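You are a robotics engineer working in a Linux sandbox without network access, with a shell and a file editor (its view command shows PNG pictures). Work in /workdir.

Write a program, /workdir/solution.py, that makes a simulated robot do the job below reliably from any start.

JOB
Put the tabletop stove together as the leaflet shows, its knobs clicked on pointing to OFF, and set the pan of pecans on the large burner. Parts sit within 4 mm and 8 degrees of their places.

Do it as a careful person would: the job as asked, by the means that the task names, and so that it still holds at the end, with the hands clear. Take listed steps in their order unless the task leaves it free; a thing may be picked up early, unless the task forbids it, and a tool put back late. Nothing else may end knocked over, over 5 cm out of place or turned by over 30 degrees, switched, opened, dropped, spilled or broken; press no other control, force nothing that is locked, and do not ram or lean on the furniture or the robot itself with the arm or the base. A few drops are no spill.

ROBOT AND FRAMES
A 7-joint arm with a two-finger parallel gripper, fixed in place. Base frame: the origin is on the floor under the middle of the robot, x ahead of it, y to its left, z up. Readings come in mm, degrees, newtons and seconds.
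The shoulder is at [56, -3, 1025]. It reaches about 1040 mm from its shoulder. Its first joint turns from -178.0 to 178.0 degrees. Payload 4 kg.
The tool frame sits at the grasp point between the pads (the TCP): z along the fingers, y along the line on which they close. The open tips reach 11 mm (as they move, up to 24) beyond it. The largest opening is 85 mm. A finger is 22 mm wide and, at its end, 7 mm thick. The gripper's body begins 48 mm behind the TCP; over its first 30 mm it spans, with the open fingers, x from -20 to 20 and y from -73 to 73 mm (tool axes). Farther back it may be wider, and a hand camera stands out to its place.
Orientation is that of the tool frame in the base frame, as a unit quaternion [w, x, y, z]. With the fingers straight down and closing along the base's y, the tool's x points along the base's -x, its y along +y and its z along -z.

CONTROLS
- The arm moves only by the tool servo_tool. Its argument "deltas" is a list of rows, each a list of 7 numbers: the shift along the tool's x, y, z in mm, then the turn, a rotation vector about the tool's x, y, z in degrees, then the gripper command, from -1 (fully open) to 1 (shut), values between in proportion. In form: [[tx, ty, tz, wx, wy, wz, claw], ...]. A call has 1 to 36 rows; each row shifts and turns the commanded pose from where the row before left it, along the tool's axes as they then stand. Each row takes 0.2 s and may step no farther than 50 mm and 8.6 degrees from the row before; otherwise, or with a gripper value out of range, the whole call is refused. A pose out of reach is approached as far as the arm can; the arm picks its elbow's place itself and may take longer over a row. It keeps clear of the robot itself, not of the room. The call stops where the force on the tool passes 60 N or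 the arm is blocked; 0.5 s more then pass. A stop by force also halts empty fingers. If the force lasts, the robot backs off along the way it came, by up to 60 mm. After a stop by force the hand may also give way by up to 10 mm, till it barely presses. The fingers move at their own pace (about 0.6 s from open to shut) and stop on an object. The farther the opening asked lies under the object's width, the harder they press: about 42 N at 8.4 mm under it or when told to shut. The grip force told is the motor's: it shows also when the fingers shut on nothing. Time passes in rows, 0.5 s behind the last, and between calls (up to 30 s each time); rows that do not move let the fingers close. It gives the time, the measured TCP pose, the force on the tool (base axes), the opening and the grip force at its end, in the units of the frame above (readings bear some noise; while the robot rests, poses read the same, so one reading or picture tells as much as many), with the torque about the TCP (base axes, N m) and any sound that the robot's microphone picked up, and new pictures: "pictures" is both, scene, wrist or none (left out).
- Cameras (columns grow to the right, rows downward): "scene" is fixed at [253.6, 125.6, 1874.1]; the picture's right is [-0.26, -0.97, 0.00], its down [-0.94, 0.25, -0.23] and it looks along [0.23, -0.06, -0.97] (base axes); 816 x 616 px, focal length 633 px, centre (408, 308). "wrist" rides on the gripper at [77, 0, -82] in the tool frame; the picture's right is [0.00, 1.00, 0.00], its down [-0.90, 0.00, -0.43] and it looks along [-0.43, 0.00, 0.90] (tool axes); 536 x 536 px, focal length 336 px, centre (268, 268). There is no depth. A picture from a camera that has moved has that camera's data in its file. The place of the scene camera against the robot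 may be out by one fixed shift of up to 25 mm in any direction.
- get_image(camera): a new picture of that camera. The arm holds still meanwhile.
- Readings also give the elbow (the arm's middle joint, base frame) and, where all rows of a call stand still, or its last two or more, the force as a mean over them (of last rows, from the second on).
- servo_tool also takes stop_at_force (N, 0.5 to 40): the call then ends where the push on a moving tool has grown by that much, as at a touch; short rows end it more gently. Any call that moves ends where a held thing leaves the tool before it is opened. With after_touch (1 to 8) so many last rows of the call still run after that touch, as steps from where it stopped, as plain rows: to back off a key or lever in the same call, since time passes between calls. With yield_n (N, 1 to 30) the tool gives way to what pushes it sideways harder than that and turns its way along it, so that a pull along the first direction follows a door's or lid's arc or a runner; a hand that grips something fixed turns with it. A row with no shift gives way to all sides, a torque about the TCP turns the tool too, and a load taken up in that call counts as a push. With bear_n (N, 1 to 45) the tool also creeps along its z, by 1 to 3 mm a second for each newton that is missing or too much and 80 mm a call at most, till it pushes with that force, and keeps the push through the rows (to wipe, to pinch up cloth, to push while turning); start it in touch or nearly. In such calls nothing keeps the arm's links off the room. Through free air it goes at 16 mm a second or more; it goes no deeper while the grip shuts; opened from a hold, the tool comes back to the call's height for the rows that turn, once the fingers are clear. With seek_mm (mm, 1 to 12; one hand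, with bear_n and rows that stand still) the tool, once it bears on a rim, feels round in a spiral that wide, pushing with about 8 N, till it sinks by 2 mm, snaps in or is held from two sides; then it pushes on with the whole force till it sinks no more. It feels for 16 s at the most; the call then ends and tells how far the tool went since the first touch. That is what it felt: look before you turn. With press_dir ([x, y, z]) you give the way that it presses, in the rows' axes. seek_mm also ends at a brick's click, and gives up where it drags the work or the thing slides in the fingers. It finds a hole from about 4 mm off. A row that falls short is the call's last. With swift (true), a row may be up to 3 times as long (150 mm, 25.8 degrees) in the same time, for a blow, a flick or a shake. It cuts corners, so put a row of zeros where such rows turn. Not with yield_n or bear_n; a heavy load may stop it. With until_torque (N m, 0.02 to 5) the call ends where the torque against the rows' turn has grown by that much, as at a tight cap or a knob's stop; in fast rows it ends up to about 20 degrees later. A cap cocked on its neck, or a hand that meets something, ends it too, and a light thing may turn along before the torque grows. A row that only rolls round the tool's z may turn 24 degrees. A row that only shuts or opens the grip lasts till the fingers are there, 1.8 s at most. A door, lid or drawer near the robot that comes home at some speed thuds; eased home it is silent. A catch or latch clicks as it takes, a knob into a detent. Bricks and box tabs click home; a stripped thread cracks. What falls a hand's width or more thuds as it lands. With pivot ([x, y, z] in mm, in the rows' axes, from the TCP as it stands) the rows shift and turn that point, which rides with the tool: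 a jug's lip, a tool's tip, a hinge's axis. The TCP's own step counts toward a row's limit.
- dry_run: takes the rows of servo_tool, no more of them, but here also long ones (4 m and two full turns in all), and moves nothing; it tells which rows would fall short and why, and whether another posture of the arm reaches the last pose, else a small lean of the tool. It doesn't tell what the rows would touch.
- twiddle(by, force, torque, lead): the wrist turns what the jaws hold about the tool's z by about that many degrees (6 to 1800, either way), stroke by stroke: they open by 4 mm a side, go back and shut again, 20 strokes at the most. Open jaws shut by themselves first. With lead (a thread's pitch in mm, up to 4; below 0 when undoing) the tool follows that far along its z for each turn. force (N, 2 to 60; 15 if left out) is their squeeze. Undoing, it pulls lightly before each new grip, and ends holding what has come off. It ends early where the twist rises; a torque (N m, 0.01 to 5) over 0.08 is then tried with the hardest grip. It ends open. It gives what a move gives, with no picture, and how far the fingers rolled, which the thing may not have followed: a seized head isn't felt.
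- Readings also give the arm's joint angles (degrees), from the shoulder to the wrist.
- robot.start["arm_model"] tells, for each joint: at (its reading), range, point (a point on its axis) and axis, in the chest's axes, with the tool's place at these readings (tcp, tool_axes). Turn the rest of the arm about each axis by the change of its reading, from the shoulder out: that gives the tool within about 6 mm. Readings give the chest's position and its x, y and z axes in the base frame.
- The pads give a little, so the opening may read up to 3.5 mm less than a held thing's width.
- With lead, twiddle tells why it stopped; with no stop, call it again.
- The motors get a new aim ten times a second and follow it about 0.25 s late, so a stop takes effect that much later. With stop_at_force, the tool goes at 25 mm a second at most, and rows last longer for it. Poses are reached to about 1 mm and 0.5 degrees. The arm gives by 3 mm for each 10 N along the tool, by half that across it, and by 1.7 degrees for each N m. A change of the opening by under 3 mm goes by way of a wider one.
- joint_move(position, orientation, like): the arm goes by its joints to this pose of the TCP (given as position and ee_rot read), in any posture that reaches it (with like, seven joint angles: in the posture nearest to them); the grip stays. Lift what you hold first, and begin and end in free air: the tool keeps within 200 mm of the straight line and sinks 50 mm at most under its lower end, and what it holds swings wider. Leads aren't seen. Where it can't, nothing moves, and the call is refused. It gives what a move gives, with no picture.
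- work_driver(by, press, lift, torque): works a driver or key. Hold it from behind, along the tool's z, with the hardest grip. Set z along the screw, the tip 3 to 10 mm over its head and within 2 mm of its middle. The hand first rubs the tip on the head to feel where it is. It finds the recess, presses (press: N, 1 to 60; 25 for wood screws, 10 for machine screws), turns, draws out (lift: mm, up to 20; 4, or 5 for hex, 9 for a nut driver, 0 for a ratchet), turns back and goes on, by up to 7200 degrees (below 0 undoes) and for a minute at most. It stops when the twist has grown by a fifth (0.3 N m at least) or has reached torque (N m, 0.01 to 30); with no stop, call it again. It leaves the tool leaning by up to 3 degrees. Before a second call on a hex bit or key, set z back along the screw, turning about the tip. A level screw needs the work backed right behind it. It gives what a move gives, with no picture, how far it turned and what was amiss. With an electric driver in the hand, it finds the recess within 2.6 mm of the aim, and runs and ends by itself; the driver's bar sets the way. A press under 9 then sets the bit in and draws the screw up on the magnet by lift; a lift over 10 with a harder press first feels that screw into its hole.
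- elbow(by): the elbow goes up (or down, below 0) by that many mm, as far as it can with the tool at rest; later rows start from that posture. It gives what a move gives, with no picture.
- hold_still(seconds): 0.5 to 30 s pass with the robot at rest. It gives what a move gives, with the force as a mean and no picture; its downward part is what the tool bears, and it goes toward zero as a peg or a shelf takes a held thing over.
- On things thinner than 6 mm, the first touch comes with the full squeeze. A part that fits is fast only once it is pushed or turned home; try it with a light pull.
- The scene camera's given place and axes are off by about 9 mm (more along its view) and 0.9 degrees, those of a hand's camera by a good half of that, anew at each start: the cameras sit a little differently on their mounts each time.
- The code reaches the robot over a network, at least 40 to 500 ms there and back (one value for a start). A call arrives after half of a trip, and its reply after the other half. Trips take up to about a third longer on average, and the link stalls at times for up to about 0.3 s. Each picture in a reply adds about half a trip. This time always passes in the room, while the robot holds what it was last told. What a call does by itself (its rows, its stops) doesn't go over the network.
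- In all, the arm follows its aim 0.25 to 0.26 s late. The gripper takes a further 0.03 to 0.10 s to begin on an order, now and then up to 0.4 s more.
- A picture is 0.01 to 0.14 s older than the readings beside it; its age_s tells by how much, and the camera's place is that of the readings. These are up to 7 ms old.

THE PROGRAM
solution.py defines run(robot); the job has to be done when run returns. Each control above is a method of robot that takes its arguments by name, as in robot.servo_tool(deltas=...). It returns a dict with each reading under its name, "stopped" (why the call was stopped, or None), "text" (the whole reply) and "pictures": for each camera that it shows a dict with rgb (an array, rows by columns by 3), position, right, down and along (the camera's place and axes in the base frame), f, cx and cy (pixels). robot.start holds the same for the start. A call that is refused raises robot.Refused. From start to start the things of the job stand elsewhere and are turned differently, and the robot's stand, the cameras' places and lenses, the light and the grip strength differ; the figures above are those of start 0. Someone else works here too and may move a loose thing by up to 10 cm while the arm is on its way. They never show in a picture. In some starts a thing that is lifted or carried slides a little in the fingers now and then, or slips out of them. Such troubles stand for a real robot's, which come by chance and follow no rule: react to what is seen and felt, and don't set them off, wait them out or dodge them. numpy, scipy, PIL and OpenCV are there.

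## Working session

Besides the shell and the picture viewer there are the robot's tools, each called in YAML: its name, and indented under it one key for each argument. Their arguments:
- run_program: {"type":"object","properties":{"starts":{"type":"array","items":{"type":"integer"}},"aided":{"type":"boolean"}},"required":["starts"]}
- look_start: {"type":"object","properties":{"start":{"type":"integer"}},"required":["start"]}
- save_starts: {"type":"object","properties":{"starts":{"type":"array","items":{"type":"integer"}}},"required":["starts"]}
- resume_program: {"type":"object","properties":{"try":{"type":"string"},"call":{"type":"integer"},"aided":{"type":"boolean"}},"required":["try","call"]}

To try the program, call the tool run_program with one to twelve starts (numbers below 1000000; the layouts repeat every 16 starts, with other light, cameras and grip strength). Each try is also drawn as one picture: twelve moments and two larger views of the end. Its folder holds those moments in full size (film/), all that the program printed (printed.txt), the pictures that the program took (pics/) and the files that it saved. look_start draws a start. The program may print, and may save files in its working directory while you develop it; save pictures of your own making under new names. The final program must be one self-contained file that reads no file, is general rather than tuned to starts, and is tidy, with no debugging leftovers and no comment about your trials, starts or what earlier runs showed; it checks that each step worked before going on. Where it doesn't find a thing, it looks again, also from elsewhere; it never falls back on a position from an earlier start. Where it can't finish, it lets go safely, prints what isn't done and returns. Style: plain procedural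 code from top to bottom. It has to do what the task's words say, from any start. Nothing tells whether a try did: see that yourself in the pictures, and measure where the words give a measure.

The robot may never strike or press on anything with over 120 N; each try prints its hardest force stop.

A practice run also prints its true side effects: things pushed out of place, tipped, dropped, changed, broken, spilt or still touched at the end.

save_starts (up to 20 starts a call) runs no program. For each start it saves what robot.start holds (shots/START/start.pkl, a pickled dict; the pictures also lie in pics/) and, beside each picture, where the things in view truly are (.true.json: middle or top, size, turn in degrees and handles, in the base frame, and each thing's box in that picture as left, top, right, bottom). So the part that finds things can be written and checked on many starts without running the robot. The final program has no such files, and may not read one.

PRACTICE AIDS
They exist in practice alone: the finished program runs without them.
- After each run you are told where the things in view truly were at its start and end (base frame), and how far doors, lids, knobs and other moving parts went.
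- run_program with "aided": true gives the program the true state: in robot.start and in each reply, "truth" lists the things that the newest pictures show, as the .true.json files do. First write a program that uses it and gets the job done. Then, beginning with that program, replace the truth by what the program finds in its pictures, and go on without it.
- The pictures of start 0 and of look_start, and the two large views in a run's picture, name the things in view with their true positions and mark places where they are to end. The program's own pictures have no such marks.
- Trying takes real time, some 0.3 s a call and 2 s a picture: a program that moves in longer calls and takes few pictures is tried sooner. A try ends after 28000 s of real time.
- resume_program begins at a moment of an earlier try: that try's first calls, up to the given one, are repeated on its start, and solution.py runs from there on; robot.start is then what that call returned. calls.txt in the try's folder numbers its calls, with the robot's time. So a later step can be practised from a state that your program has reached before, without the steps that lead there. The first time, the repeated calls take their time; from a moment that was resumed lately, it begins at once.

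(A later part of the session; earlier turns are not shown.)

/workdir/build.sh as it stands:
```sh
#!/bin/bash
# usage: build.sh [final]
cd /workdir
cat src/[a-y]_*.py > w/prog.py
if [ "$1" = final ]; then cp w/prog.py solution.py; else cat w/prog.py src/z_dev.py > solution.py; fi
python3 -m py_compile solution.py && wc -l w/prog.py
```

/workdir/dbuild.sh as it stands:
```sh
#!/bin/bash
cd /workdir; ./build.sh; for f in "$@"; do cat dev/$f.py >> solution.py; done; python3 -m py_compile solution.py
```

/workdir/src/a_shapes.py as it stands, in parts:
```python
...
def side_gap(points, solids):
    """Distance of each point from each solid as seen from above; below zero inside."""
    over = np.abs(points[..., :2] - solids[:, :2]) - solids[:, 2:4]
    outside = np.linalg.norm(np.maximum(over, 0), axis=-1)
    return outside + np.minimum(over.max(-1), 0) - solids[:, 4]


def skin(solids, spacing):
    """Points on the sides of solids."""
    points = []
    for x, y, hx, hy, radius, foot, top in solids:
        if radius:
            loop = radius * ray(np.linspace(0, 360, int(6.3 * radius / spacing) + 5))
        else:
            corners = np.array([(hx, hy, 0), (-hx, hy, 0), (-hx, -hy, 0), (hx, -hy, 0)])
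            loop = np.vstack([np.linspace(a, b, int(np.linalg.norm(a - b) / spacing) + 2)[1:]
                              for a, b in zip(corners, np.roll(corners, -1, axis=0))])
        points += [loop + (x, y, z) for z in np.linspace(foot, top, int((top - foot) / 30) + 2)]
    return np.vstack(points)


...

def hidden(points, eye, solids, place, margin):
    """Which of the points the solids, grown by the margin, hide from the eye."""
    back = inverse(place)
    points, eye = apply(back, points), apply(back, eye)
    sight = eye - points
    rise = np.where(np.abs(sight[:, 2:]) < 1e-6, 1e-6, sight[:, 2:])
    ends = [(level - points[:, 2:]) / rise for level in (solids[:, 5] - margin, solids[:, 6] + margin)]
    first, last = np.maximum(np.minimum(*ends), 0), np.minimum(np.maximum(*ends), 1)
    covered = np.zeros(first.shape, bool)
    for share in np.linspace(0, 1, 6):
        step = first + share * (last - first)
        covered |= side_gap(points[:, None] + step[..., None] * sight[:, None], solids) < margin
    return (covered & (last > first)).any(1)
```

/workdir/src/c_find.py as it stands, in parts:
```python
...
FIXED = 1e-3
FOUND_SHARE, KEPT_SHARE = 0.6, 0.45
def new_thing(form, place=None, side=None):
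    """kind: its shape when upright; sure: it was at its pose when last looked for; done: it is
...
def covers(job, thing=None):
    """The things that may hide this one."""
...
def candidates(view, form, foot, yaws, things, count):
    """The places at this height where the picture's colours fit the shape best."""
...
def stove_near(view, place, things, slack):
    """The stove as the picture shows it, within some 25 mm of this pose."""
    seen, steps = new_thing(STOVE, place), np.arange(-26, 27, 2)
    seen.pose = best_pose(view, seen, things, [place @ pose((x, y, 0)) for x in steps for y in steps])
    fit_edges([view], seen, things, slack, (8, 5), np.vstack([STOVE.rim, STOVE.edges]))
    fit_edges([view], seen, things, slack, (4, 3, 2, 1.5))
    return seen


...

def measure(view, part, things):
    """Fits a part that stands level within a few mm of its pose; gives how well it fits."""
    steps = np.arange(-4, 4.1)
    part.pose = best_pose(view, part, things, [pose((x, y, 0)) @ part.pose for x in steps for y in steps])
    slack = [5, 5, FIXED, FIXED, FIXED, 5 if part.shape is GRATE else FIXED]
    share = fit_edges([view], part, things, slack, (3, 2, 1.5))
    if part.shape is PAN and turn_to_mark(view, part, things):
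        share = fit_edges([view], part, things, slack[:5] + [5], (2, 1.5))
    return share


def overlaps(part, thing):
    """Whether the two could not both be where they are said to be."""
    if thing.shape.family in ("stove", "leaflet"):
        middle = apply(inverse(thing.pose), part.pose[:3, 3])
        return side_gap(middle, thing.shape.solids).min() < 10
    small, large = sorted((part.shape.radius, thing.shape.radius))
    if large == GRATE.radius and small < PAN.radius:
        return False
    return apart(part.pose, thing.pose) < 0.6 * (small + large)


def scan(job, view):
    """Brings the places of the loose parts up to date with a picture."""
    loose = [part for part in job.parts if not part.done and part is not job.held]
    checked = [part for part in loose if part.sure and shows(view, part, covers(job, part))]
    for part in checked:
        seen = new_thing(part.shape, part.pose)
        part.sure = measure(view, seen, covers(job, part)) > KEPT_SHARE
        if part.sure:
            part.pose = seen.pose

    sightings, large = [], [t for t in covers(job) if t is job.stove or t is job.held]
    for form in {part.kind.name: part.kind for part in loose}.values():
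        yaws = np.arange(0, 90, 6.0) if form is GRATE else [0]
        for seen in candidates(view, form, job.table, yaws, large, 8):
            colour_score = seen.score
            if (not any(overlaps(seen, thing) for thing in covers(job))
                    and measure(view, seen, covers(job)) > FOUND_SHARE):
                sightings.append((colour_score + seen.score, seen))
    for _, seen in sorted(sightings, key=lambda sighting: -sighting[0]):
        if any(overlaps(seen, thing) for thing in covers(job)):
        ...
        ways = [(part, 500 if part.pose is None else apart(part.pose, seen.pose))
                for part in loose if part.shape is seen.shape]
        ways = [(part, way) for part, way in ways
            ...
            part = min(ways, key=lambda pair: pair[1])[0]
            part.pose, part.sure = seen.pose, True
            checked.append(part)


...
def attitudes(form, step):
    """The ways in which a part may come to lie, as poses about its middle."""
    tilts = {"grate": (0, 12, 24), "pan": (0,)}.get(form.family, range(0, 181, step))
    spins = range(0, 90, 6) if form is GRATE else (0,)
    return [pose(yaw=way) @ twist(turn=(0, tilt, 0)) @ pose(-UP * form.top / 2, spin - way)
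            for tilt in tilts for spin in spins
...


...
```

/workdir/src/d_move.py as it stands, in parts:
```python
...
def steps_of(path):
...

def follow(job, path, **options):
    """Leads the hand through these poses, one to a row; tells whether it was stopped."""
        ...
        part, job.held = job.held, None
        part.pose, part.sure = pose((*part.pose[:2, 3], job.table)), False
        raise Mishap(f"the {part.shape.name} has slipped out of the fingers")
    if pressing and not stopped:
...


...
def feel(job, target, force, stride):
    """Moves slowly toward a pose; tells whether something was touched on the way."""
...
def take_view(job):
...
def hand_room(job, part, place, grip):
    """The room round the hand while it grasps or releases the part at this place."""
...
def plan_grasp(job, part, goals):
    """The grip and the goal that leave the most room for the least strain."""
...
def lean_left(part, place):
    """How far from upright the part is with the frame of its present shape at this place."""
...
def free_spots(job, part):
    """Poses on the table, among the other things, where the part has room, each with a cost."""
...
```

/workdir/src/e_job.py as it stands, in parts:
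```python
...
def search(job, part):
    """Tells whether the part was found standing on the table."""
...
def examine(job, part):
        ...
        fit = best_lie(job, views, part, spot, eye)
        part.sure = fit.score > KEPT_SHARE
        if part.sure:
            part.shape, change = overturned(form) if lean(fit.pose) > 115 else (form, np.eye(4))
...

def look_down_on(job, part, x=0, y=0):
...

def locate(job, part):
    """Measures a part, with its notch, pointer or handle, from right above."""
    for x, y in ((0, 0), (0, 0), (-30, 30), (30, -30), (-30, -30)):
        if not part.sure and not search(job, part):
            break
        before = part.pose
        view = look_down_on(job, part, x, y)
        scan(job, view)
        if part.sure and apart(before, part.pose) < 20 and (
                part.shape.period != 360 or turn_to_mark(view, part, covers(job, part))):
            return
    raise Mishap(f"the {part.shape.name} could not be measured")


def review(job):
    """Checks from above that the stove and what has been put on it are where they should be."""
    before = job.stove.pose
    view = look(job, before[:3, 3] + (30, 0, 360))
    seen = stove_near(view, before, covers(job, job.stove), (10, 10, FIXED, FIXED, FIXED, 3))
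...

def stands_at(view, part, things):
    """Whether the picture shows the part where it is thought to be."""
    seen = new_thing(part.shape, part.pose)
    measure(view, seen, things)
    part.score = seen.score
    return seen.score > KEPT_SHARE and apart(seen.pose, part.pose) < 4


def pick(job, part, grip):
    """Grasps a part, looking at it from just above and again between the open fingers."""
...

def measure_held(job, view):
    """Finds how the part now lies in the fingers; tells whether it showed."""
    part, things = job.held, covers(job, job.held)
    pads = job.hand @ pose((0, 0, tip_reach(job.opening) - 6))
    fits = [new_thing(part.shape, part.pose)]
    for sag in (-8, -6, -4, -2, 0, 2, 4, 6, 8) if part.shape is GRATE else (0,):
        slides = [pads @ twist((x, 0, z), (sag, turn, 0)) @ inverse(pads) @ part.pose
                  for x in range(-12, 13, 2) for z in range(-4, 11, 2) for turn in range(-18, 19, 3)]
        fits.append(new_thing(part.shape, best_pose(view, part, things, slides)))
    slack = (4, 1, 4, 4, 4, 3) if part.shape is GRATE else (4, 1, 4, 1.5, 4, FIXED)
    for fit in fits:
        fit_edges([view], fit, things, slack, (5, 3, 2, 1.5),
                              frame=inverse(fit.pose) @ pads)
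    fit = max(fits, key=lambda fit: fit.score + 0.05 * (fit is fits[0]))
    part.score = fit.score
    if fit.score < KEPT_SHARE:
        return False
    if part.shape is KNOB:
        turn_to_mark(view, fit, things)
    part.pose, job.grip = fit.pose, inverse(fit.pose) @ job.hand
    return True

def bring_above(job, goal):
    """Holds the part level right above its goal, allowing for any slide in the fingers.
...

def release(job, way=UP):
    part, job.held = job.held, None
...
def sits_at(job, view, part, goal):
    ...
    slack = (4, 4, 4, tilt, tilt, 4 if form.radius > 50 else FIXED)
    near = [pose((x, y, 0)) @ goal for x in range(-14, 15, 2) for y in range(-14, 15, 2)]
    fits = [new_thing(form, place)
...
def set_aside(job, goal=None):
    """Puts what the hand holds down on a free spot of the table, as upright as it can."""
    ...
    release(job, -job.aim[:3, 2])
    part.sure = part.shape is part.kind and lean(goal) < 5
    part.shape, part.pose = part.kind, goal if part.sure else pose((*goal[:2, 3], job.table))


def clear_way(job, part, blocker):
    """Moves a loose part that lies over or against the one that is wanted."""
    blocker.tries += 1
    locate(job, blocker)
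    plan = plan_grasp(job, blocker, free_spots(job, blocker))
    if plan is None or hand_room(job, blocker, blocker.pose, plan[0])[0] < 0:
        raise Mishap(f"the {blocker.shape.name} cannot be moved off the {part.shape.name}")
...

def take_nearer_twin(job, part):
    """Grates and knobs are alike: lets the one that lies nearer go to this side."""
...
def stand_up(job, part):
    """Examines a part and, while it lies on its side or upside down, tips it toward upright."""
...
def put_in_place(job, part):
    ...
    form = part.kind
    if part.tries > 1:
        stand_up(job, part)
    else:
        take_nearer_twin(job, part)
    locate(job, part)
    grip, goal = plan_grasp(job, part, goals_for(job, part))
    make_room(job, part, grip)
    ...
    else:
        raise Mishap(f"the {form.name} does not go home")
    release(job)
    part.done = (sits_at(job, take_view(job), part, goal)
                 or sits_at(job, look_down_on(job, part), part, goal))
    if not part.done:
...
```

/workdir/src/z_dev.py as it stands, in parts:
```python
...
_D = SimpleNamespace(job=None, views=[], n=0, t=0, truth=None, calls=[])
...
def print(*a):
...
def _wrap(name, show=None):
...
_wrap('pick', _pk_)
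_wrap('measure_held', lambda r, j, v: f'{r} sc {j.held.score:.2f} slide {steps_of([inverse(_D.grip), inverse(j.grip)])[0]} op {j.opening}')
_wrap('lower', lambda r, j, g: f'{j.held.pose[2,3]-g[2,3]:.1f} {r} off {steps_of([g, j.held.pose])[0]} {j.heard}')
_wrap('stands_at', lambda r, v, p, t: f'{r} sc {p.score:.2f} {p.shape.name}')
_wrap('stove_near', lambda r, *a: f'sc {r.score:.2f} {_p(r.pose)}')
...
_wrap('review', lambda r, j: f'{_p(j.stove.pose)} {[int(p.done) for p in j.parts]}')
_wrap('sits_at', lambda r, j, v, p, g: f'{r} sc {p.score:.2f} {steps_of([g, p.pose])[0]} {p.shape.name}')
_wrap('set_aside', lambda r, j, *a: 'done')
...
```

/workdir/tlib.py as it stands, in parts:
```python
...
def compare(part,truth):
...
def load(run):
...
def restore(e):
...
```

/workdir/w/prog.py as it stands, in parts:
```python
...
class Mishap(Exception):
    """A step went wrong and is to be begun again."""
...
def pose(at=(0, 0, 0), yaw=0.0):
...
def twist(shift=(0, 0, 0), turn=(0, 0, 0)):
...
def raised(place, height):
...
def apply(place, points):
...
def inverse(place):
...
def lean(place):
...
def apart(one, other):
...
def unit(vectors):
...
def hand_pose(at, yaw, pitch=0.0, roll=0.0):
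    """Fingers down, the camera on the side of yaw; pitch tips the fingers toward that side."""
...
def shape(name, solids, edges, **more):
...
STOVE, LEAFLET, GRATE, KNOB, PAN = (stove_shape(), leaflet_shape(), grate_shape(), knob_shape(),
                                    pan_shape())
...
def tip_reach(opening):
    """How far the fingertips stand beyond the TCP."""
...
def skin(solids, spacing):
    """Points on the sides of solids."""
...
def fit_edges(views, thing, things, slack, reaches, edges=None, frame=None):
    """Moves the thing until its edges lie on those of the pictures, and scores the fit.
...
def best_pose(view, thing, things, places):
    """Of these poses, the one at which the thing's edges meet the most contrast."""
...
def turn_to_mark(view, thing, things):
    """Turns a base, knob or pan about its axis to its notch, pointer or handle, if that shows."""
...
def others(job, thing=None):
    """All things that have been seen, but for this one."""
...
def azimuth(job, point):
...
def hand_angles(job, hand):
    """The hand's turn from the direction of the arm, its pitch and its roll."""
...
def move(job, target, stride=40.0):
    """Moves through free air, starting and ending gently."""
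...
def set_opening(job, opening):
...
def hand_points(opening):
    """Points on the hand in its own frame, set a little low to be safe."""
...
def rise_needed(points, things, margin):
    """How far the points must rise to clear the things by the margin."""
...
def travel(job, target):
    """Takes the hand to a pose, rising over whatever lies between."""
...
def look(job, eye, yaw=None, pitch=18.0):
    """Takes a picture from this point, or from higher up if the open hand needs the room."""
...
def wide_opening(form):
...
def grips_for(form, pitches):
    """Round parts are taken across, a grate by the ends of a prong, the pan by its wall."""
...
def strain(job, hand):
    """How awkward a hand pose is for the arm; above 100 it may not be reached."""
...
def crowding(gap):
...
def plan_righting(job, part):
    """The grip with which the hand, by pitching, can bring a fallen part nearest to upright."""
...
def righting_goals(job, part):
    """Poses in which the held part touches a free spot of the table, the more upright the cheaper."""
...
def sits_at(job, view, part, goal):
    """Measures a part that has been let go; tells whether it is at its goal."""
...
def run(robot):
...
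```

View /workdir/w/o.png

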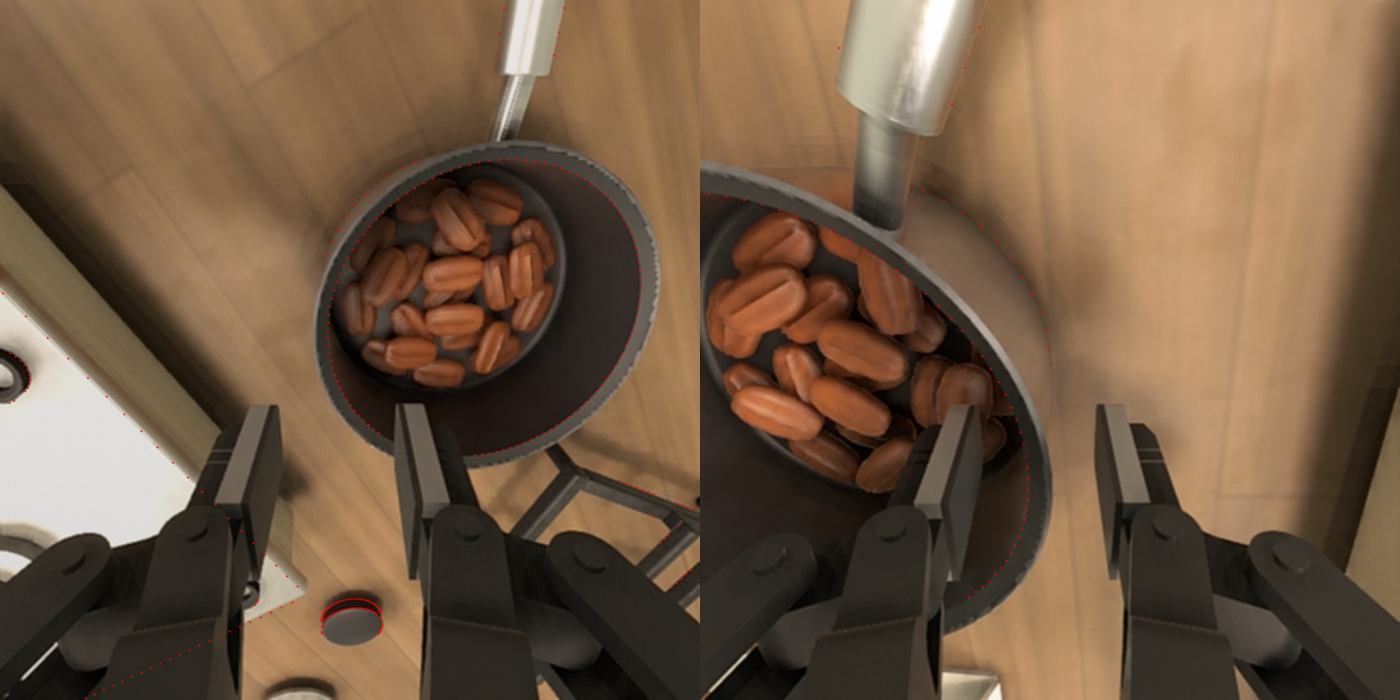

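```bash
cd /workdir; python3 - <<'E'
def sub(p,a,b,new):
    s=open(p).read(); i=s.index(a); j=s.index(b,i); open(p,'w').write(s[:i]+new+s[j:])
def rep(p,a,b):
    s=open(p).read(); assert s.count(a)==1,(a,s.count(a)); open(p,'w').write(s.replace(a,b))
c='src/c_find.py'; e='src/e_job.py'; d='src/d_move.py'
sub(c,'def measure(view','def overlaps','''def shifted(place, reach, step):
    steps = np.arange(-reach, reach + step / 2, step)
    return [pose((x, y, 0)) @ place for x in steps for y in steps]


def best_fit(view, form, starts, things, slack, reaches, frame=None):
    """Fits a shape from each of these poses; the first is favoured a little."""
    fits = [new_thing(form, start) for start in starts]
    for fit in fits:
        fit_edges([view], fit, things, slack, reaches, frame=frame)
    return max(fits, key=lambda fit: fit.score + 0.02 * (fit is fits[0]))


def measure(view, part, things):
    """The part as the picture shows it, if it stands within a few mm of its pose."""
    form = part.shape
    starts = [part.pose, best_pose(view, part, things, shifted(part.pose, 4, 1))]
    if form is PAN:
        starts += shifted(part.pose, 3, 3)
    slack = (5, 5, FIXED, FIXED, FIXED, 5 if form.radius >= PAN.radius else FIXED)
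    fit = best_fit(view, form, starts, things, slack, (3, 2, 1.5))
    turned = new_thing(form, fit.pose)
    if form is PAN and turn_to_mark(view, turned, things):
        fit_edges([view], turned, things, slack, (2, 1.5))
    return turned if turned.hits > fit.hits + 6 else fit


''')
rep(c,'''        seen = new_thing(part.shape, part.pose)
        part.sure = measure(view, seen, covers(job, part)) > KEPT_SHARE
''','''        seen = measure(view, part, covers(job, part))
        part.sure = seen.score > KEPT_SHARE
''')
sub(c,'        for seen in candidates(view, form, job.table, yaws, large, 8):','    for _, seen in sorted(sightings','''        for guess in candidates(view, form, job.table, yaws, large, 8):
            if not any(overlaps(guess, thing) for thing in covers(job)):
                seen = measure(view, guess, covers(job))
                sightings += [(guess.score + seen.score, seen)] * (seen.score > FOUND_SHARE)
''')
rep(c,'for part in loose if part.shape is seen.shape]','for part in loose if part.kind is seen.kind]')
rep(c,'part.pose, part.sure = seen.pose, True','part.shape, part.pose, part.sure = part.kind, seen.pose, True')
rep(c,'''    seen, steps = new_thing(STOVE, place), np.arange(-26, 27, 2)
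    seen.pose = best_pose(view, seen, things, [place @ pose((x, y, 0)) for x in steps for y in steps])
''','''    seen = new_thing(STOVE, place)
    seen.pose = best_pose(view, seen, things, shifted(place, 26, 2))
''')
rep(c,'''    tilts = {"grate": (0, 12, 24), "pan": (0,)}.get(form.family, range(0, 181, step))
    spins = range(0, 90, 6) if form is GRATE else (0,)
''','''    tilts, spins = range(0, 181, step), (0,)
    if form.radius >= PAN.radius:
        tilts, spins = (0, 12, 24), range(0, form.period, 6 if form is GRATE else 20)
''')
rep(d,'''        part.pose, part.sure = pose((*part.pose[:2, 3], job.table)), False
''','''        lose(job, part)
''')
rep(d,'''def follow(job''','''def lose(job, part):
    """Notes that a part is no longer known to be more than somewhere near its last place."""
    part.shape, part.pose, part.sure = part.kind, pose((*part.pose[:2, 3], job.table)), False


def follow(job''')
sub(e,'def stands_at','def pick','''def stands_at(view, part, things):
    """Whether the picture shows the part where it is thought to be."""
    seen = measure(view, part, things)
    return seen.score > KEPT_SHARE and apart(seen.pose, part.pose) < 4


''')
sub(e,'def measure_held','def bring_above','''def measure_held(job, view):
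    """Finds how the part now lies in the fingers; tells whether it showed."""
    part, things = job.held, covers(job, job.held)
    pads = job.hand @ pose((0, 0, tip_reach(job.opening) - 6))
    starts = [part.pose]
    for sag in range(-8, 9, 2) if part.shape is GRATE else (0,):
        slides = [pads @ twist((x, 0, z), (sag, turn, 0)) @ inverse(pads) @ part.pose
                  for x in range(-12, 13, 2) for z in range(-4, 11, 2) for turn in range(-18, 19, 3)]
        starts.append(best_pose(view, part, things, slides))
    slack = (4, 1, 4, 4, 4, 3) if part.shape is GRATE else (4, 1, 4, 1.5, 4, FIXED)
    fit = best_fit(view, part.shape, starts, things, slack, (5, 3, 2, 1.5), inverse(part.pose) @ pads)
    if fit.score < KEPT_SHARE:
        return False
    if part.shape is KNOB:
        turn_to_mark(view, fit, things)
    part.pose, job.grip = fit.pose, inverse(fit.pose) @ job.hand
    return True


''')
rep(e,'''def release(job''','''def centre_pan(job, goal):
    """Slides the pan, once the grate bears it, by what it has come down off the middle."""
    pan = job.held
    seen = measure(take_view(job), new_thing(PAN, goal), covers(job, pan))
    if seen.score > KEPT_SHARE and apart(seen.pose, goal) > 1:
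        job.grip = inverse(seen.pose) @ job.hand
        feel(job, pose(goal[:3, 3] - seen.pose[:3, 3]) @ job.aim, 8, 0.5)


def release(job''')
sub(e,'    near = [pose((x, y, 0)) @ goal','    part.sure = fit.score > KEPT_SHARE\n    if not part.sure or (form is KNOB','''    starts = [goal, part.pose, best_pose(view, new_thing(form, goal), things, shifted(goal, 14, 2))]
    fit = best_fit(view, form, starts, things, slack, (5, 3, 2, 1.5))
''')
rep(e,'''    part.sure = part.shape is part.kind and lean(goal) < 5
    part.shape, part.pose = part.kind, goal if part.sure else pose((*goal[:2, 3], job.table))
''','''    part.pose, part.sure = goal, True
    if lean_left(part, goal) > 5:
        lose(job, part)
''')
sub(e,'def locate','def review','''def locate(job, part):
    """Measures a part from right above; tells whether any notch, pointer or handle showed."""
    for x, y in ((0, 0), (0, 0), (-30, 30), (30, -30), (-30, -30)):
        if not part.sure and not search(job, part):
            break
        before = part.pose
        view = look_down_on(job, part, x, y)
        scan(job, view)
        if part.sure and apart(before, part.pose) < 20:
            known = part.shape.period != 360 or (part.shape is PAN and before[2, 3] > job.table + 99)
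            if known or turn_to_mark(view, part, covers(job, part)):
                return True
    if not part.sure:
        raise Mishap(f"the {part.shape.name} could not be measured")
    return False


''')
sub(e,'def clear_way','def take_nearer_twin','''def move_aside(job, part):
    """Moves a loose part to a free spot of the table."""
    plan = plan_grasp(job, part, free_spots(job, part))
    if plan is None or hand_room(job, part, part.pose, plan[0])[0] < 0:
        raise Mishap(f"the {part.shape.name} cannot be moved aside")
    pick(job, part, plan[0])
    set_aside(job, plan[1])


''')
rep(e,'''        clear_way(job, part, blocker)
''','''        locate(job, blocker)
        move_aside(job, blocker)
''')
rep(e,'''    if part.tries > 1:
        stand_up(job, part)
    else:
        take_nearer_twin(job, part)
    locate(job, part)
''','''    if part.tries == 1:
        take_nearer_twin(job, part)
    elif form.radius < PAN.radius or not (part.sure or search(job, part)):
        stand_up(job, part)
    if not locate(job, part):
        move_aside(job, part)
        raise Mishap(f"it did not show which way the {form.name} was turned")
''')
rep(e,'''        raise Mishap(f"the {form.name} does not go home")
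''','''        raise Mishap(f"the {form.name} does not go home")
    if form is PAN:
        centre_pan(job, goal)
''')
z='src/z_dev.py'
rep(z,"_wrap('measure_held', lambda r, j, v: f'{r} sc {j.held.score:.2f}","def _bf(r, *a, **k): _D.fit = r\n_wrap('best_fit', _bf)\n_wrap('centre_pan', lambda r, j, g: f'sc {_D.fit.score:.2f} {steps_of([g, _D.fit.pose])[0]}')\n_wrap('measure_held', lambda r, j, v: f'{r} sc {_D.fit.score:.2f}")
rep(z,"f'{r} sc {p.score:.2f} {p.shape.name}')","f'{r} sc {_D.fit.score:.2f} {p.shape.name}')")
rep(z,"f'{r} sc {p.score:.2f} {steps_of","f'{r} sc {_D.fit.score:.2f} {steps_of")
E
./build.sh; cat t_id.py; cat t_fall4.py
```

```text
1573 w/prog.py
from tlib import *
L=load('runs/016_start10')['views']
for i in (5,8,9):
    job,v=restore(L[i]); things=[job.stove]
    print('view',i)
    for form in {p.shape.name:p.shape for p in job.parts}.values():
        if form in (GRATE,PAN): continue
        for seen in candidates(v,form,job.table,[0],things,8):
            c=seen.score; s=measure(v,seen,things)
            t=min(L[i]['truth'],key=lambda t:np.linalg.norm(seen.pose[:2,3]-t['centre'][:2]))
            if s>.4: print('  ',form.name,f'col {c:.2f} edge {s:.2f}',t['name'],round(np.linalg.norm(seen.pose[:2,3]-t['centre'][:2])))
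from tlib import *
import time
rng=np.random.default_rng(1)
ks=eval(sys.argv[1]) if len(sys.argv)>1 else range(NDROP)
for k in ks:
    s=drop(k); idx,t,mode=s['drop']; c=np.array(t['centre'],float)
    job,v=restore(s['views'][0]); part=job.parts[idx]; t0=time.time()
    P=likely_places(job,v,part)
    D=[np.linalg.norm(project(v,g)-project(v,c)) for S,g in P]
    out=[f"{S:.1f}{'*' if d<20 else ' '}" for (S,g),d in zip(P,D)]
    t1=time.time(); msg=''
    if D and min(D)<20:
        R=[restore(e) for e in s['views'][2:5]]; job=R[0][0]; part=job.parts[idx]
        f=best_lie(job,[r[1] for r in R],part,P[int(np.argmin(D))][1],v.camera[:3,3])
        if f.pose is not None: msg=f'-> {lean(f.pose):.0f} sc {f.score:.2f} hits {f.hits:.0f} err {(apply(f.pose,UP*f.shape.top/2)-c).round(1)}'+(' BAD' if abs(lean(f.pose)-t['tilt'])>6 else '')
    print(k,part.shape.name,t['tilt'],*out,msg,round(t1-t0,1),round(time.time()-t1,1),flush=True)
```

```bash
cd /workdir; cat > dev/inject.py <<'E'

# ---- experiment: drop parts in odd attitudes, then let the ordinary recovery run
_put = put_in_place
_D.rng = None
def put_in_place(job, part):
    if _D.rng is None:
        _D.rng = np.random.default_rng(int(abs(job.stove.pose[0, 3]) * 100000) % 1000003)
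    rng, form = _D.rng, part.kind
    if part.tries > 1 or rng.random() > SHARE.get(form.family, 0.5):
        return _put(job, part)
    locate(job, part)
    mode = rng.choice(['flip', 'side', 'stove', 'near', 'edge'], p=[.35, .15, .25, .1, .15])
    if form is GRATE: mode = rng.choice(['stove', 'edge'])
    if form is PAN: mode = 'stove'
    gs = grips_for(form, [-35] if mode == 'flip' else [0])
    grip = min(gs, key=lambda g: strain(job, part.pose @ g) + crowding(hand_room(job, part, part.pose, g)[0]))
    if hand_room(job, part, part.pose, grip)[0] < 2 or strain(job, part.pose @ grip) > 80:
        return _put(job, part)
    pick(job, part, grip)
    spots = free_spots(job, part)
    at = spots[rng.integers(min(len(spots), 10))][0][:3, 3] if spots else part.pose[:3, 3]
    pitch = {'flip': 73, 'side': rng.uniform(55, 73)}.get(mode, rng.uniform(0, 25) * (form is not PAN))
    if mode == 'stove':
        at = apply(job.stove.pose, (rng.uniform(-110, 110), rng.uniform(-170, 170), 0))
        if form is PAN: at = apply(job.stove.pose, (rng.uniform(20, 90), rng.uniform(40, 130), 0))
    if mode == 'edge':
        at = apply(job.stove.pose, (rng.uniform(-20, 100), rng.choice([-1, 1]) * rng.uniform(185, 215), 0))
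    if mode == 'near':
        o = [p for p in job.parts if p is not part and p.sure and not p.done and p.shape is not PAN]
        if o:
            o = o[rng.integers(len(o))]
            d = unit((job.stove.pose[:3, 3] + (100, 0, 0) - o.pose[:3, 3]) * (1, 1, 0))
            at = o.pose[:3, 3] + d * (min(o.shape.radius, 79) + .3 * form.radius)
    best = None
    for turn in range(-150, 151, 15):
        hand = hand_pose(at, azimuth(job, at) + turn, pitch, hand_angles(job, job.hand)[2] * (form is PAN))
        hand[:2, 3] += at[:2] - (hand @ inverse(job.grip))[:2, 3]
        body = np.vstack([hand_points(wide_opening(form)), apply(inverse(job.grip), skin(form.solids, 10))])
        pts = apply(hand, body)
        up = max(rise_needed(pts, others(job, part), 12), job.table + 20 - pts[:, 2].min()) + (15 if mode in ('stove', 'edge') and form is not PAN else 0)
        hand = raised(hand, up)
        c = up + strain(job, hand)
        if best is None or c < best[0]: best = c, hand
    hand = best[1]
    travel(job, hand)
    job.held = None
    set_opening(job, wide_opening(form) + 10 if form is PAN else 85)
    move(job, raised(job.aim, 70))
    lose(job, part)
    look(job, np.append(at[:2], job.table + 366))
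    T = [t for t in _D.views[-1]['truth'] if t['name'].endswith(form.name)]
    print('DROP', mode, form.name, 'v', len(_D.views) - 1, 'pitch', round(pitch), 'at', at.round(), [(t['centre'], t['tilt']) for t in T])
    raise Mishap('dropped')
SHARE = dict(pan=0.3, grate=0.3, base=0.5, ring=0.4, cap=0.4, knob=0.5)
E
./dbuild.sh inject
```

```text
1573 w/prog.py
```

run_program:
  starts: [224,227,234,229]
  aided: true

```text
start 224: the program crashed; ended at 43 s after 12 calls; force stops 0; side effects: none; picture: runs/021_start224/film.png
truly, at the start (base frame, mm): tabletop stove middle [514.0, -40.0, 787.0], turned -89.0 degrees; large burner base middle [515.0, 293.0, 753.0], turned 166.0 degrees; large flame ring middle [430.0, 454.0, 749.0], turned -32.0 degrees; large burner cap middle [409.0, 253.0, 747.0], turned -94.0 degrees; burner grate middle [673.0, 329.0, 769.0], turned 9.0 degrees; small burner base middle [527.0, -433.0, 753.0], turned -100.0 degrees; small flame ring middle [389.0, -386.0, 749.0], turned 99.0 degrees; small burner cap middle [625.0, -354.0, 747.0], turned -83.0 degrees; burner grate middle [793.0, -379.0, 769.0], turned -55.0 degrees; pecan pan middle [794.0, -107.0, 781.0], turned 93.0 degrees; stove knob middle [514.0, 430.0, 752.0], turned 18.0 degrees; stove knob middle [472.0, -350.0, 752.0], turned 89.0 degrees
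truly, at the end (base frame, mm): tabletop stove middle [514.0, -40.0, 787.0], turned -89.0 degrees; large burner base middle [515.0, 293.0, 753.0], turned 166.0 degrees; large flame ring middle [430.0, 454.0, 749.0], turned -32.0 degrees; large burner cap middle [409.0, 253.0, 747.0], turned -94.0 degrees; burner grate middle [673.0, 329.0, 769.0], turned 9.0 degrees; small burner base middle [527.0, -433.0, 753.0], turned -100.0 degrees; small flame ring middle [389.0, -386.0, 749.0], turned 99.0 degrees; small burner cap middle [625.0, -354.0, 747.0], turned -83.0 degrees; burner grate middle [793.0, -379.0, 769.0], turned -55.0 degrees; pecan pan middle [794.0, -107.0, 781.0], turned 93.0 degrees; stove knob middle [514.0, 430.0, 752.0], turned 18.0 degrees; stove knob middle [472.0, -350.0, 752.0], turned 89.0 degrees
calls 12 views 6 sim time 42.8 cpu 6
Traceback (most recent call last):
  File "solution.py", line 1647, in run
    _run(_Rec(robot))
    ~~~~^^^^^^^^^^^^^
  File "solution.py", line 1566, in run
    survey(job)
    ~~~~~~^^^^^
  File "solution.py", line 1590, in g
    r = f(*a, **k)
  File "solution.py", line 1211, in survey
    scan(job, view)
    ~~~~^^^^^^^^^^^
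  File "solution.py", line 711, in scan
    sightings += [(guess.score + seen.score, seen)] * (seen.score > FOUND_SHARE)
                 ~~~~~~~~~~~~~~~~~~~~~~~~~~~~~~~~~~~^~~~~~~~~~~~~~~~~~~~~~~~~~~~
TypeError: can't multiply sequence by non-int of type 'numpy.bool'

start 227: the program crashed; ended at 44 s after 12 calls; force stops 0; side effects: none; picture: runs/021_start227/film.png
truly, at the start (base frame, mm): tabletop stove middle [516.0, -132.0, 787.0], turned -90.0 degrees; large burner base middle [437.0, 146.0, 753.0], turned -42.0 degrees; large flame ring middle [508.0, 327.0, 749.0], turned -138.0 degrees; large burner cap middle [406.0, 288.0, 747.0], turned -30.0 degrees; burner grate middle [713.0, 233.0, 769.0], turned 77.0 degrees; small burner base middle [488.0, -397.0, 753.0], turned -79.0 degrees; small flame ring middle [434.0, -544.0, 749.0], turned 115.0 degrees; small burner cap middle [510.0, -487.0, 747.0], turned -103.0 degrees; burner grate middle [683.0, -494.0, 769.0], turned 149.0 degrees; pecan pan middle [838.0, -240.0, 781.0], turned 28.0 degrees; stove knob middle [567.0, 131.0, 752.0], turned -170.0 degrees; stove knob middle [404.0, -410.0, 752.0], turned -55.0 degrees
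truly, at the end (base frame, mm): tabletop stove middle [516.0, -132.0, 787.0], turned -90.0 degrees; large burner base middle [437.0, 146.0, 753.0], turned -42.0 degrees; large flame ring middle [508.0, 327.0, 749.0], turned -138.0 degrees; burner grate middle [713.0, 233.0, 769.0], turned 77.0 degrees; small burner base middle [488.0, -397.0, 753.0], turned -79.0 degrees; small flame ring middle [434.0, -544.0, 749.0], turned 115.0 degrees; small burner cap middle [510.0, -487.0, 747.0], turned -103.0 degrees; burner grate middle [683.0, -494.0, 769.0], turned 149.0 degrees; pecan pan middle [838.0, -240.0, 781.0], turned 28.0 degrees; stove knob middle [567.0, 131.0, 752.0], turned -170.0 degrees; stove knob middle [404.0, -410.0, 752.0], turned -55.0 degrees
calls 12 views 6 sim time 43.2 cpu 6
Traceback (most recent call last):
  File "solution.py", line 1647, in run
    _run(_Rec(robot))
    ~~~~^^^^^^^^^^^^^
  File "solution.py", line 1566, in run
    survey(job)
    ~~~~~~^^^^^
  File "solution.py", line 1590, in g
    r = f(*a, **k)
  File "solution.py", line 1211, in survey
    scan(job, view)
    ~~~~^^^^^^^^^^^
  File "solution.py", line 711, in scan
    sightings += [(guess.score + seen.score, seen)] * (seen.score > FOUND_SHARE)
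                 ~~~~~~~~~~~~~~~~~~~~~~~~~~~~~~~~~~~^~~~~~~~~~~~~~~~~~~~~~~~~~~~
TypeError: can't multiply sequence by non-int of type 'numpy.bool'

start 234: the program crashed; ended at 44 s after 12 calls; force stops 0; side effects: none; picture: runs/021_start234/film.png
truly, at the start (base frame, mm): tabletop stove middle [439.0, -18.0, 787.0], turned -89.0 degrees; large burner base middle [402.0, 256.0, 753.0], turned -99.0 degrees; large flame ring middle [402.0, 373.0, 749.0], turned 70.0 degrees; large burner cap middle [318.0, 401.0, 747.0], turned 90.0 degrees; burner grate middle [569.0, 328.0, 769.0], turned 24.0 degrees; small burner base middle [323.0, -319.0, 753.0], turned -96.0 degrees; small flame ring middle [448.0, -495.0, 749.0], turned -23.0 degrees; small burner cap middle [424.0, -414.0, 747.0], turned 5.0 degrees; burner grate middle [557.0, -364.0, 769.0], turned -89.0 degrees; pecan pan middle [753.0, -105.0, 781.0], turned 52.0 degrees; stove knob middle [308.0, 239.0, 752.0], turned -113.0 degrees; stove knob middle [413.0, -269.0, 752.0], turned -151.0 degrees
truly, at the end (base frame, mm): tabletop stove middle [439.0, -18.0, 787.0], turned -89.0 degrees; large burner base middle [402.0, 256.0, 753.0], turned -99.0 degrees; large flame ring middle [402.0, 373.0, 749.0], turned 70.0 degrees; large burner cap middle [318.0, 401.0, 747.0], turned 90.0 degrees; burner grate middle [569.0, 328.0, 769.0], turned 24.0 degrees; small burner base middle [323.0, -319.0, 753.0], turned -96.0 degrees; small flame ring middle [448.0, -495.0, 749.0], turned -23.0 degrees; small burner cap middle [424.0, -414.0, 747.0], turned 5.0 degrees; burner grate middle [557.0, -364.0, 769.0], turned -89.0 degrees; pecan pan middle [753.0, -105.0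, 781.0], turned 52.0 degrees; stove knob middle [308.0, 239.0, 752.0], turned -113.0 degrees; stove knob middle [413.0, -269.0, 752.0], turned -151.0 degrees
calls 12 views 6 sim time 42.9 cpu 6
Traceback (most recent call last):
  File "solution.py", line 1647, in run
    _run(_Rec(robot))
    ~~~~^^^^^^^^^^^^^
  File "solution.py", line 1566, in run
    survey(job)
    ~~~~~~^^^^^
  File "solution.py", line 1590, in g
    r = f(*a, **k)
  File "solution.py", line 1211, in survey
    scan(job, view)
    ~~~~^^^^^^^^^^^
  File "solution.py", line 711, in scan
    sightings += [(guess.score + seen.score, seen)] * (seen.score > FOUND_SHARE)
                 ~~~~~~~~~~~~~~~~~~~~~~~~~~~~~~~~~~~^~~~~~~~~~~~~~~~~~~~~~~~~~~~
TypeError: can't multiply sequence by non-int of type 'numpy.bool'

start 229: the program crashed; ended at 46 s after 12 calls; force stops 0; side effects: none; picture: runs/021_start229/film.png
truly, at the start (base frame, mm): tabletop stove middle [464.0, -125.0, 787.0], turned -89.0 degrees; large burner base middle [464.0, 145.0, 753.0], turned 81.0 degrees; large flame ring middle [371.0, 295.0, 749.0], turned 178.0 degrees; large burner cap middle [475.0, 298.0, 747.0], turned -41.0 degrees; burner grate middle [647.0, 240.0, 769.0], turned 69.0 degrees; small burner base middle [424.0, -418.0, 753.0], turned -82.0 degrees; small flame ring middle [439.0, -511.0, 749.0], turned 43.0 degrees; small burner cap middle [538.0, -473.0, 747.0], turned -135.0 degrees; burner grate middle [714.0, -483.0, 769.0], turned -79.0 degrees; pecan pan middle [787.0, -176.0, 781.0], turned 17.0 degrees; stove knob middle [377.0, 130.0, 752.0], turned -93.0 degrees; stove knob middle [344.0, -560.0, 752.0], turned 172.0 degrees
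truly, at the end (base frame, mm): tabletop stove middle [464.0, -125.0, 787.0], turned -89.0 degrees; large burner base middle [464.0, 145.0, 753.0], turned 81.0 degrees; large flame ring middle [371.0, 295.0, 749.0], turned 178.0 degrees; large burner cap middle [475.0, 298.0, 747.0], turned -41.0 degrees; burner grate middle [647.0, 240.0, 769.0], turned 69.0 degrees; small burner base middle [424.0, -418.0, 753.0], turned -82.0 degrees; small flame ring middle [439.0, -511.0, 749.0], turned 43.0 degrees; small burner cap middle [538.0, -473.0, 747.0], turned -135.0 degrees; burner grate middle [714.0, -483.0, 769.0], turned -79.0 degrees; pecan pan middle [787.0, -176.0, 781.0], turned 17.0 degrees; stove knob middle [377.0, 130.0, 752.0], turned -93.0 degrees; stove knob middle [344.0, -560.0, 752.0], turned 172.0 degrees
calls 12 views 6 sim time 44.9 cpu 6
Traceback (most recent call last):
  File "solution.py", line 1647, in run
    _run(_Rec(robot))
    ~~~~^^^^^^^^^^^^^
  File "solution.py", line 1566, in run
    survey(job)
    ~~~~~~^^^^^
  File "solution.py", line 1590, in g
    r = f(*a, **k)
  File "solution.py", line 1211, in survey
    scan(job, view)
    ~~~~^^^^^^^^^^^
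  File "solution.py", line 711, in scan
    sightings += [(guess.score + seen.score, seen)] * (seen.score > FOUND_SHARE)
                 ~~~~~~~~~~~~~~~~~~~~~~~~~~~~~~~~~~~^~~~~~~~~~~~~~~~~~~~~~~~~~~~
TypeError: can't multiply sequence by non-int of type 'numpy.bool'
```

```bash
cd /workdir; python3 - <<'E'
p='src/c_find.py'; s=open(p).read()
s=s.replace('''                sightings += [(guess.score + seen.score, seen)] * (seen.score > FOUND_SHARE)
''','''                if seen.score > FOUND_SHARE:
                    sightings.append((guess.score + seen.score, seen))
''')
open(p,'w').write(s)
E
./dbuild.sh inject; cat > t_smoke.py <<'E'
from tlib import *
L=load('runs/019_start10')['views']
job,v=restore(L[5]); t0=time.time()
for i in (5,6,7):
    j,v=restore(L[i]); scan(job,v)
print([ (p.shape.name, None if p.pose is None else compare(p,L[i]['truth'])) for p in job.parts], time.time()-t0)
for i,e in enumerate(L[:62]):
    job,v=restore(e)
    if e['caller'][0]=='bring_above': print(i,measure_held(job,v),end=' ')
    if e['caller'][0]=='put_in_place':
        p=next(p for p in job.parts if not p.done); print(i,sits_at(job,v,p,p.pose),end=' ')
job,v=restore(L[55]); p=job.parts[8]
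print(len(free_spots(job,p)), len(free_spots(job,job.parts[10])))
print(plan_righting(job,p) is not None)
job.grip=grips_for(KNOB,[0])[0]; print(len(righting_goals(job,p)))
E
python3 t_smoke.py; sed -i 's/s=measure(v,seen,things)/seen=measure(v,seen,things); s=seen.score/' t_id.py; python3 t_id.py
```

```text
1574 w/prog.py
[('large burner base', array([   0.33,    0.24,    0.12, -171.  ])), ('small burner base', array([  -0.3 ,   -0.25,    0.12, -174.  ])), ('large flame ring', array([ 0.85, -0.59,  0.12,  0.  ])), ('small flame ring', array([0.79, 0.45, 0.12, 0.  ])), ('large burner cap', array([ 0.51, -0.03,  0.12,  0.  ])), ('small burner cap', array([0.8 , 0.21, 0.12, 0.  ])), ('grate', array([0.49, 0.84, 0.12, 0.11])), ('grate', array([0.77, 0.42, 0.12, 0.01])), ('knob', array([-0.72, -0.04,  0.12, 61.  ])), ('knob', array([ 0.73,  0.16,  0.12, 23.  ])), ('pan', array([ 1.15, -0.64,  0.12,  0.6 ]))] 24.49167513847351
11 True 12 True 16 True 17 True 28 True 29 True 33 True 34 True 38 True 39 True 43 True 44 True 48 True 49 True 53 True 54 True 58 True 59 True 60 True 48 48
True
9288
view 5
   small burner base col 0.98 edge 0.88 small burner base 0
   large flame ring col 0.57 edge 0.47 small flame ring 1
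   large flame ring col 0.46 edge 0.42 small burner base 3
   small flame ring col 0.98 edge 0.81 small flame ring 1
   large burner cap col 0.68 edge 0.49 small burner base 1
   small burner cap col 0.87 edge 0.94 small burner cap 1
   knob col 0.82 edge 0.91 stove knob 1
view 8
   small burner base col 0.98 edge 0.71 small burner base 1
   small flame ring col 0.94 edge 0.63 small flame ring 1
   large burner cap col 0.78 edge 0.60 small burner base 0
   small burner cap col 0.98 edge 0.90 small burner cap 1
   knob col 0.45 edge 0.40 small burner base 15
view 9
   small burner base col 0.97 edge 0.82 small burner base 0
   large flame ring col 0.48 edge 0.41 small burner base 5
   small burner cap col 0.99 edge 0.81 small burner cap 1
   knob col 0.86 edge 0.87 stove knob 0
```

```bash
cd /workdir; cat > t_prof.py <<'E'
from tlib import *
import cProfile,pstats
L=load('runs/019_start10')['views']
def f():
    job,v=restore(L[5])
    for i in (5,6,7):
        j,v=restore(L[i]); scan(job,v)
    for i in (8,9,13,14):
        j,v=restore(L[i]); scan(j,v)
cProfile.run('f()','w/prof'); pstats.Stats('w/prof').sort_stats('cumtime').print_stats(18)
E
python3 t_prof.py | tail -24 | cut -c1-130
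```

```text
   Ordered by: cumulative time
   List reduced from 292 to 18 due to restriction <18>

   ncalls  tottime  percall  cumtime  percall filename:lineno(function)
        1    0.000    0.000   41.976   41.976 {built-in method builtins.exec}
        1    0.004    0.004   41.976   41.976 <string>:1(<module>)
        1    0.009    0.009   41.972   41.972 /workdir/t_prof.py:4(f)
        7    0.009    0.001   38.424    5.489 /workdir/w/prog.py:695(scan)
      195    0.005    0.000   26.415    0.135 /workdir/w/prog.py:670(measure)
    10516    6.697    0.001   25.263    0.002 /workdir/w/prog.py:305(hidden)
     1510    0.390    0.000   24.421    0.016 /workdir/w/prog.py:390(in_sight)
      400    0.556    0.001   22.125    0.055 /workdir/w/prog.py:461(fit_edges)
      195    0.005    0.000   22.103    0.113 /workdir/w/prog.py:662(best_fit)
     1394    0.845    0.001   21.806    0.016 /workdir/w/prog.py:404(visible_edges)
     1199    0.114    0.000   20.763    0.017 /workdir/w/prog.py:445(edge_misses)
    63368    6.794    0.000   16.769    0.000 /workdir/w/prog.py:280(side_gap)
       61    0.578    0.009   11.713    0.192 /workdir/w/prog.py:604(candidates)
   171515   10.218    0.000   10.218    0.000 {method 'reduce' of 'numpy.ufunc' objects}
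    63867    0.109    0.000    5.703    0.000 {method 'max' of 'numpy.ndarray' objects}
      318    0.162    0.001    5.248    0.017 /workdir/w/prog.py:597(pattern_mean)
```

```bash
cd /workdir; python3 - <<'E'
def sub(p,a,b,new):
    s=open(p).read(); i=s.index(a); j=s.index(b,i) if b else len(s); open(p,'w').write(s[:i]+new+s[j:])
a='src/a_shapes.py'
sub(a,'    over = np.abs(points[..., :2]','def skin','''    x, y = (np.abs(points[..., i] - solids[:, i]) - solids[:, i + 2] for i in (0, 1))
    outside = np.hypot(np.maximum(x, 0), np.maximum(y, 0))
    return outside + np.minimum(np.maximum(x, y), 0) - solids[:, 4]


''')
sub(a,'def hidden',None,'''def hidden(points, eye, solids, place, margin):
    """Which of the points the solids, grown by the margin, hide from the eye."""
    back = inverse(place)
    points, eye = apply(back, points), apply(back, eye)
    sight = eye - points
    rise = np.where(np.abs(sight[:, 2:]) < 1e-6, 1e-6, sight[:, 2:])
    ends = [(level - points[:, 2:]) / rise for level in (solids[:, 5] - margin, solids[:, 6] + margin)]
    first, last = np.maximum(np.minimum(*ends), 0), np.minimum(np.maximum(*ends), 1)
    start = points[:, None, :2] + first[..., None] * sight[:, None, :2]
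    way = (last - first) * np.hypot(sight[:, :1], sight[:, 1:2])
    i, j = np.nonzero((last > first) & (side_gap(start, solids) < margin + way))
    steps = np.linspace(first[i, j], last[i, j], 6)[..., None]
    covered = (side_gap(points[i] + steps * sight[i], solids[j]) < margin).any(0)
    return np.bincount(i, covered, len(points)) > 0
''')
E
./dbuild.sh inject; python3 t_prof.py | tail -22 | cut -c1-130 | head -16; python3 t_smoke.py
```

```text
1574 w/prog.py

   ncalls  tottime  percall  cumtime  percall filename:lineno(function)
        1    0.000    0.000   21.053   21.053 {built-in method builtins.exec}
        1    0.004    0.004   21.053   21.053 <string>:1(<module>)
        1    0.013    0.013   21.049   21.049 /workdir/t_prof.py:4(f)
        7    0.009    0.001   19.106    2.729 /workdir/w/prog.py:695(scan)
      195    0.005    0.000   10.880    0.056 /workdir/w/prog.py:670(measure)
      400    0.524    0.001    8.973    0.022 /workdir/w/prog.py:461(fit_edges)
      195    0.004    0.000    8.969    0.046 /workdir/w/prog.py:662(best_fit)
       61    0.559    0.009    8.046    0.132 /workdir/w/prog.py:604(candidates)
     1199    0.101    0.000    7.710    0.006 /workdir/w/prog.py:445(edge_misses)
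     1394    0.768    0.001    6.815    0.005 /workdir/w/prog.py:404(visible_edges)
     1510    0.301    0.000    6.091    0.004 /workdir/w/prog.py:390(in_sight)
    10516    2.461    0.000    5.690    0.001 /workdir/w/prog.py:305(hidden)
      318    0.147    0.000    4.878    0.015 /workdir/w/prog.py:597(pattern_mean)
      954    0.006    0.000    4.716    0.005 /workdir/w/prog.py:599(<genexpr>)
[('large burner base', array([   0.33,    0.24,    0.12, -171.  ])), ('small burner base', array([  -0.3 ,   -0.25,    0.12, -174.  ])), ('large flame ring', array([ 0.85, -0.59,  0.12,  0.  ])), ('small flame ring', array([0.79, 0.45, 0.12, 0.  ])), ('large burner cap', array([ 0.51, -0.03,  0.12,  0.  ])), ('small burner cap', array([0.8 , 0.21, 0.12, 0.  ])), ('grate', array([0.49, 0.84, 0.12, 0.11])), ('grate', array([0.77, 0.42, 0.12, 0.01])), ('knob', array([-0.72, -0.04,  0.12, 61.  ])), ('knob', array([ 0.73,  0.16,  0.12, 23.  ])), ('pan', array([ 1.15, -0.64,  0.12,  0.6 ]))] 12.922698736190796
11 True 12 True 16 True 17 True 28 True 29 True 33 True 34 True 38 True 39 True 43 True 44 True 48 True 49 True 53 True 54 True 58 True 59 True 60 True 48 48
True
9288
```

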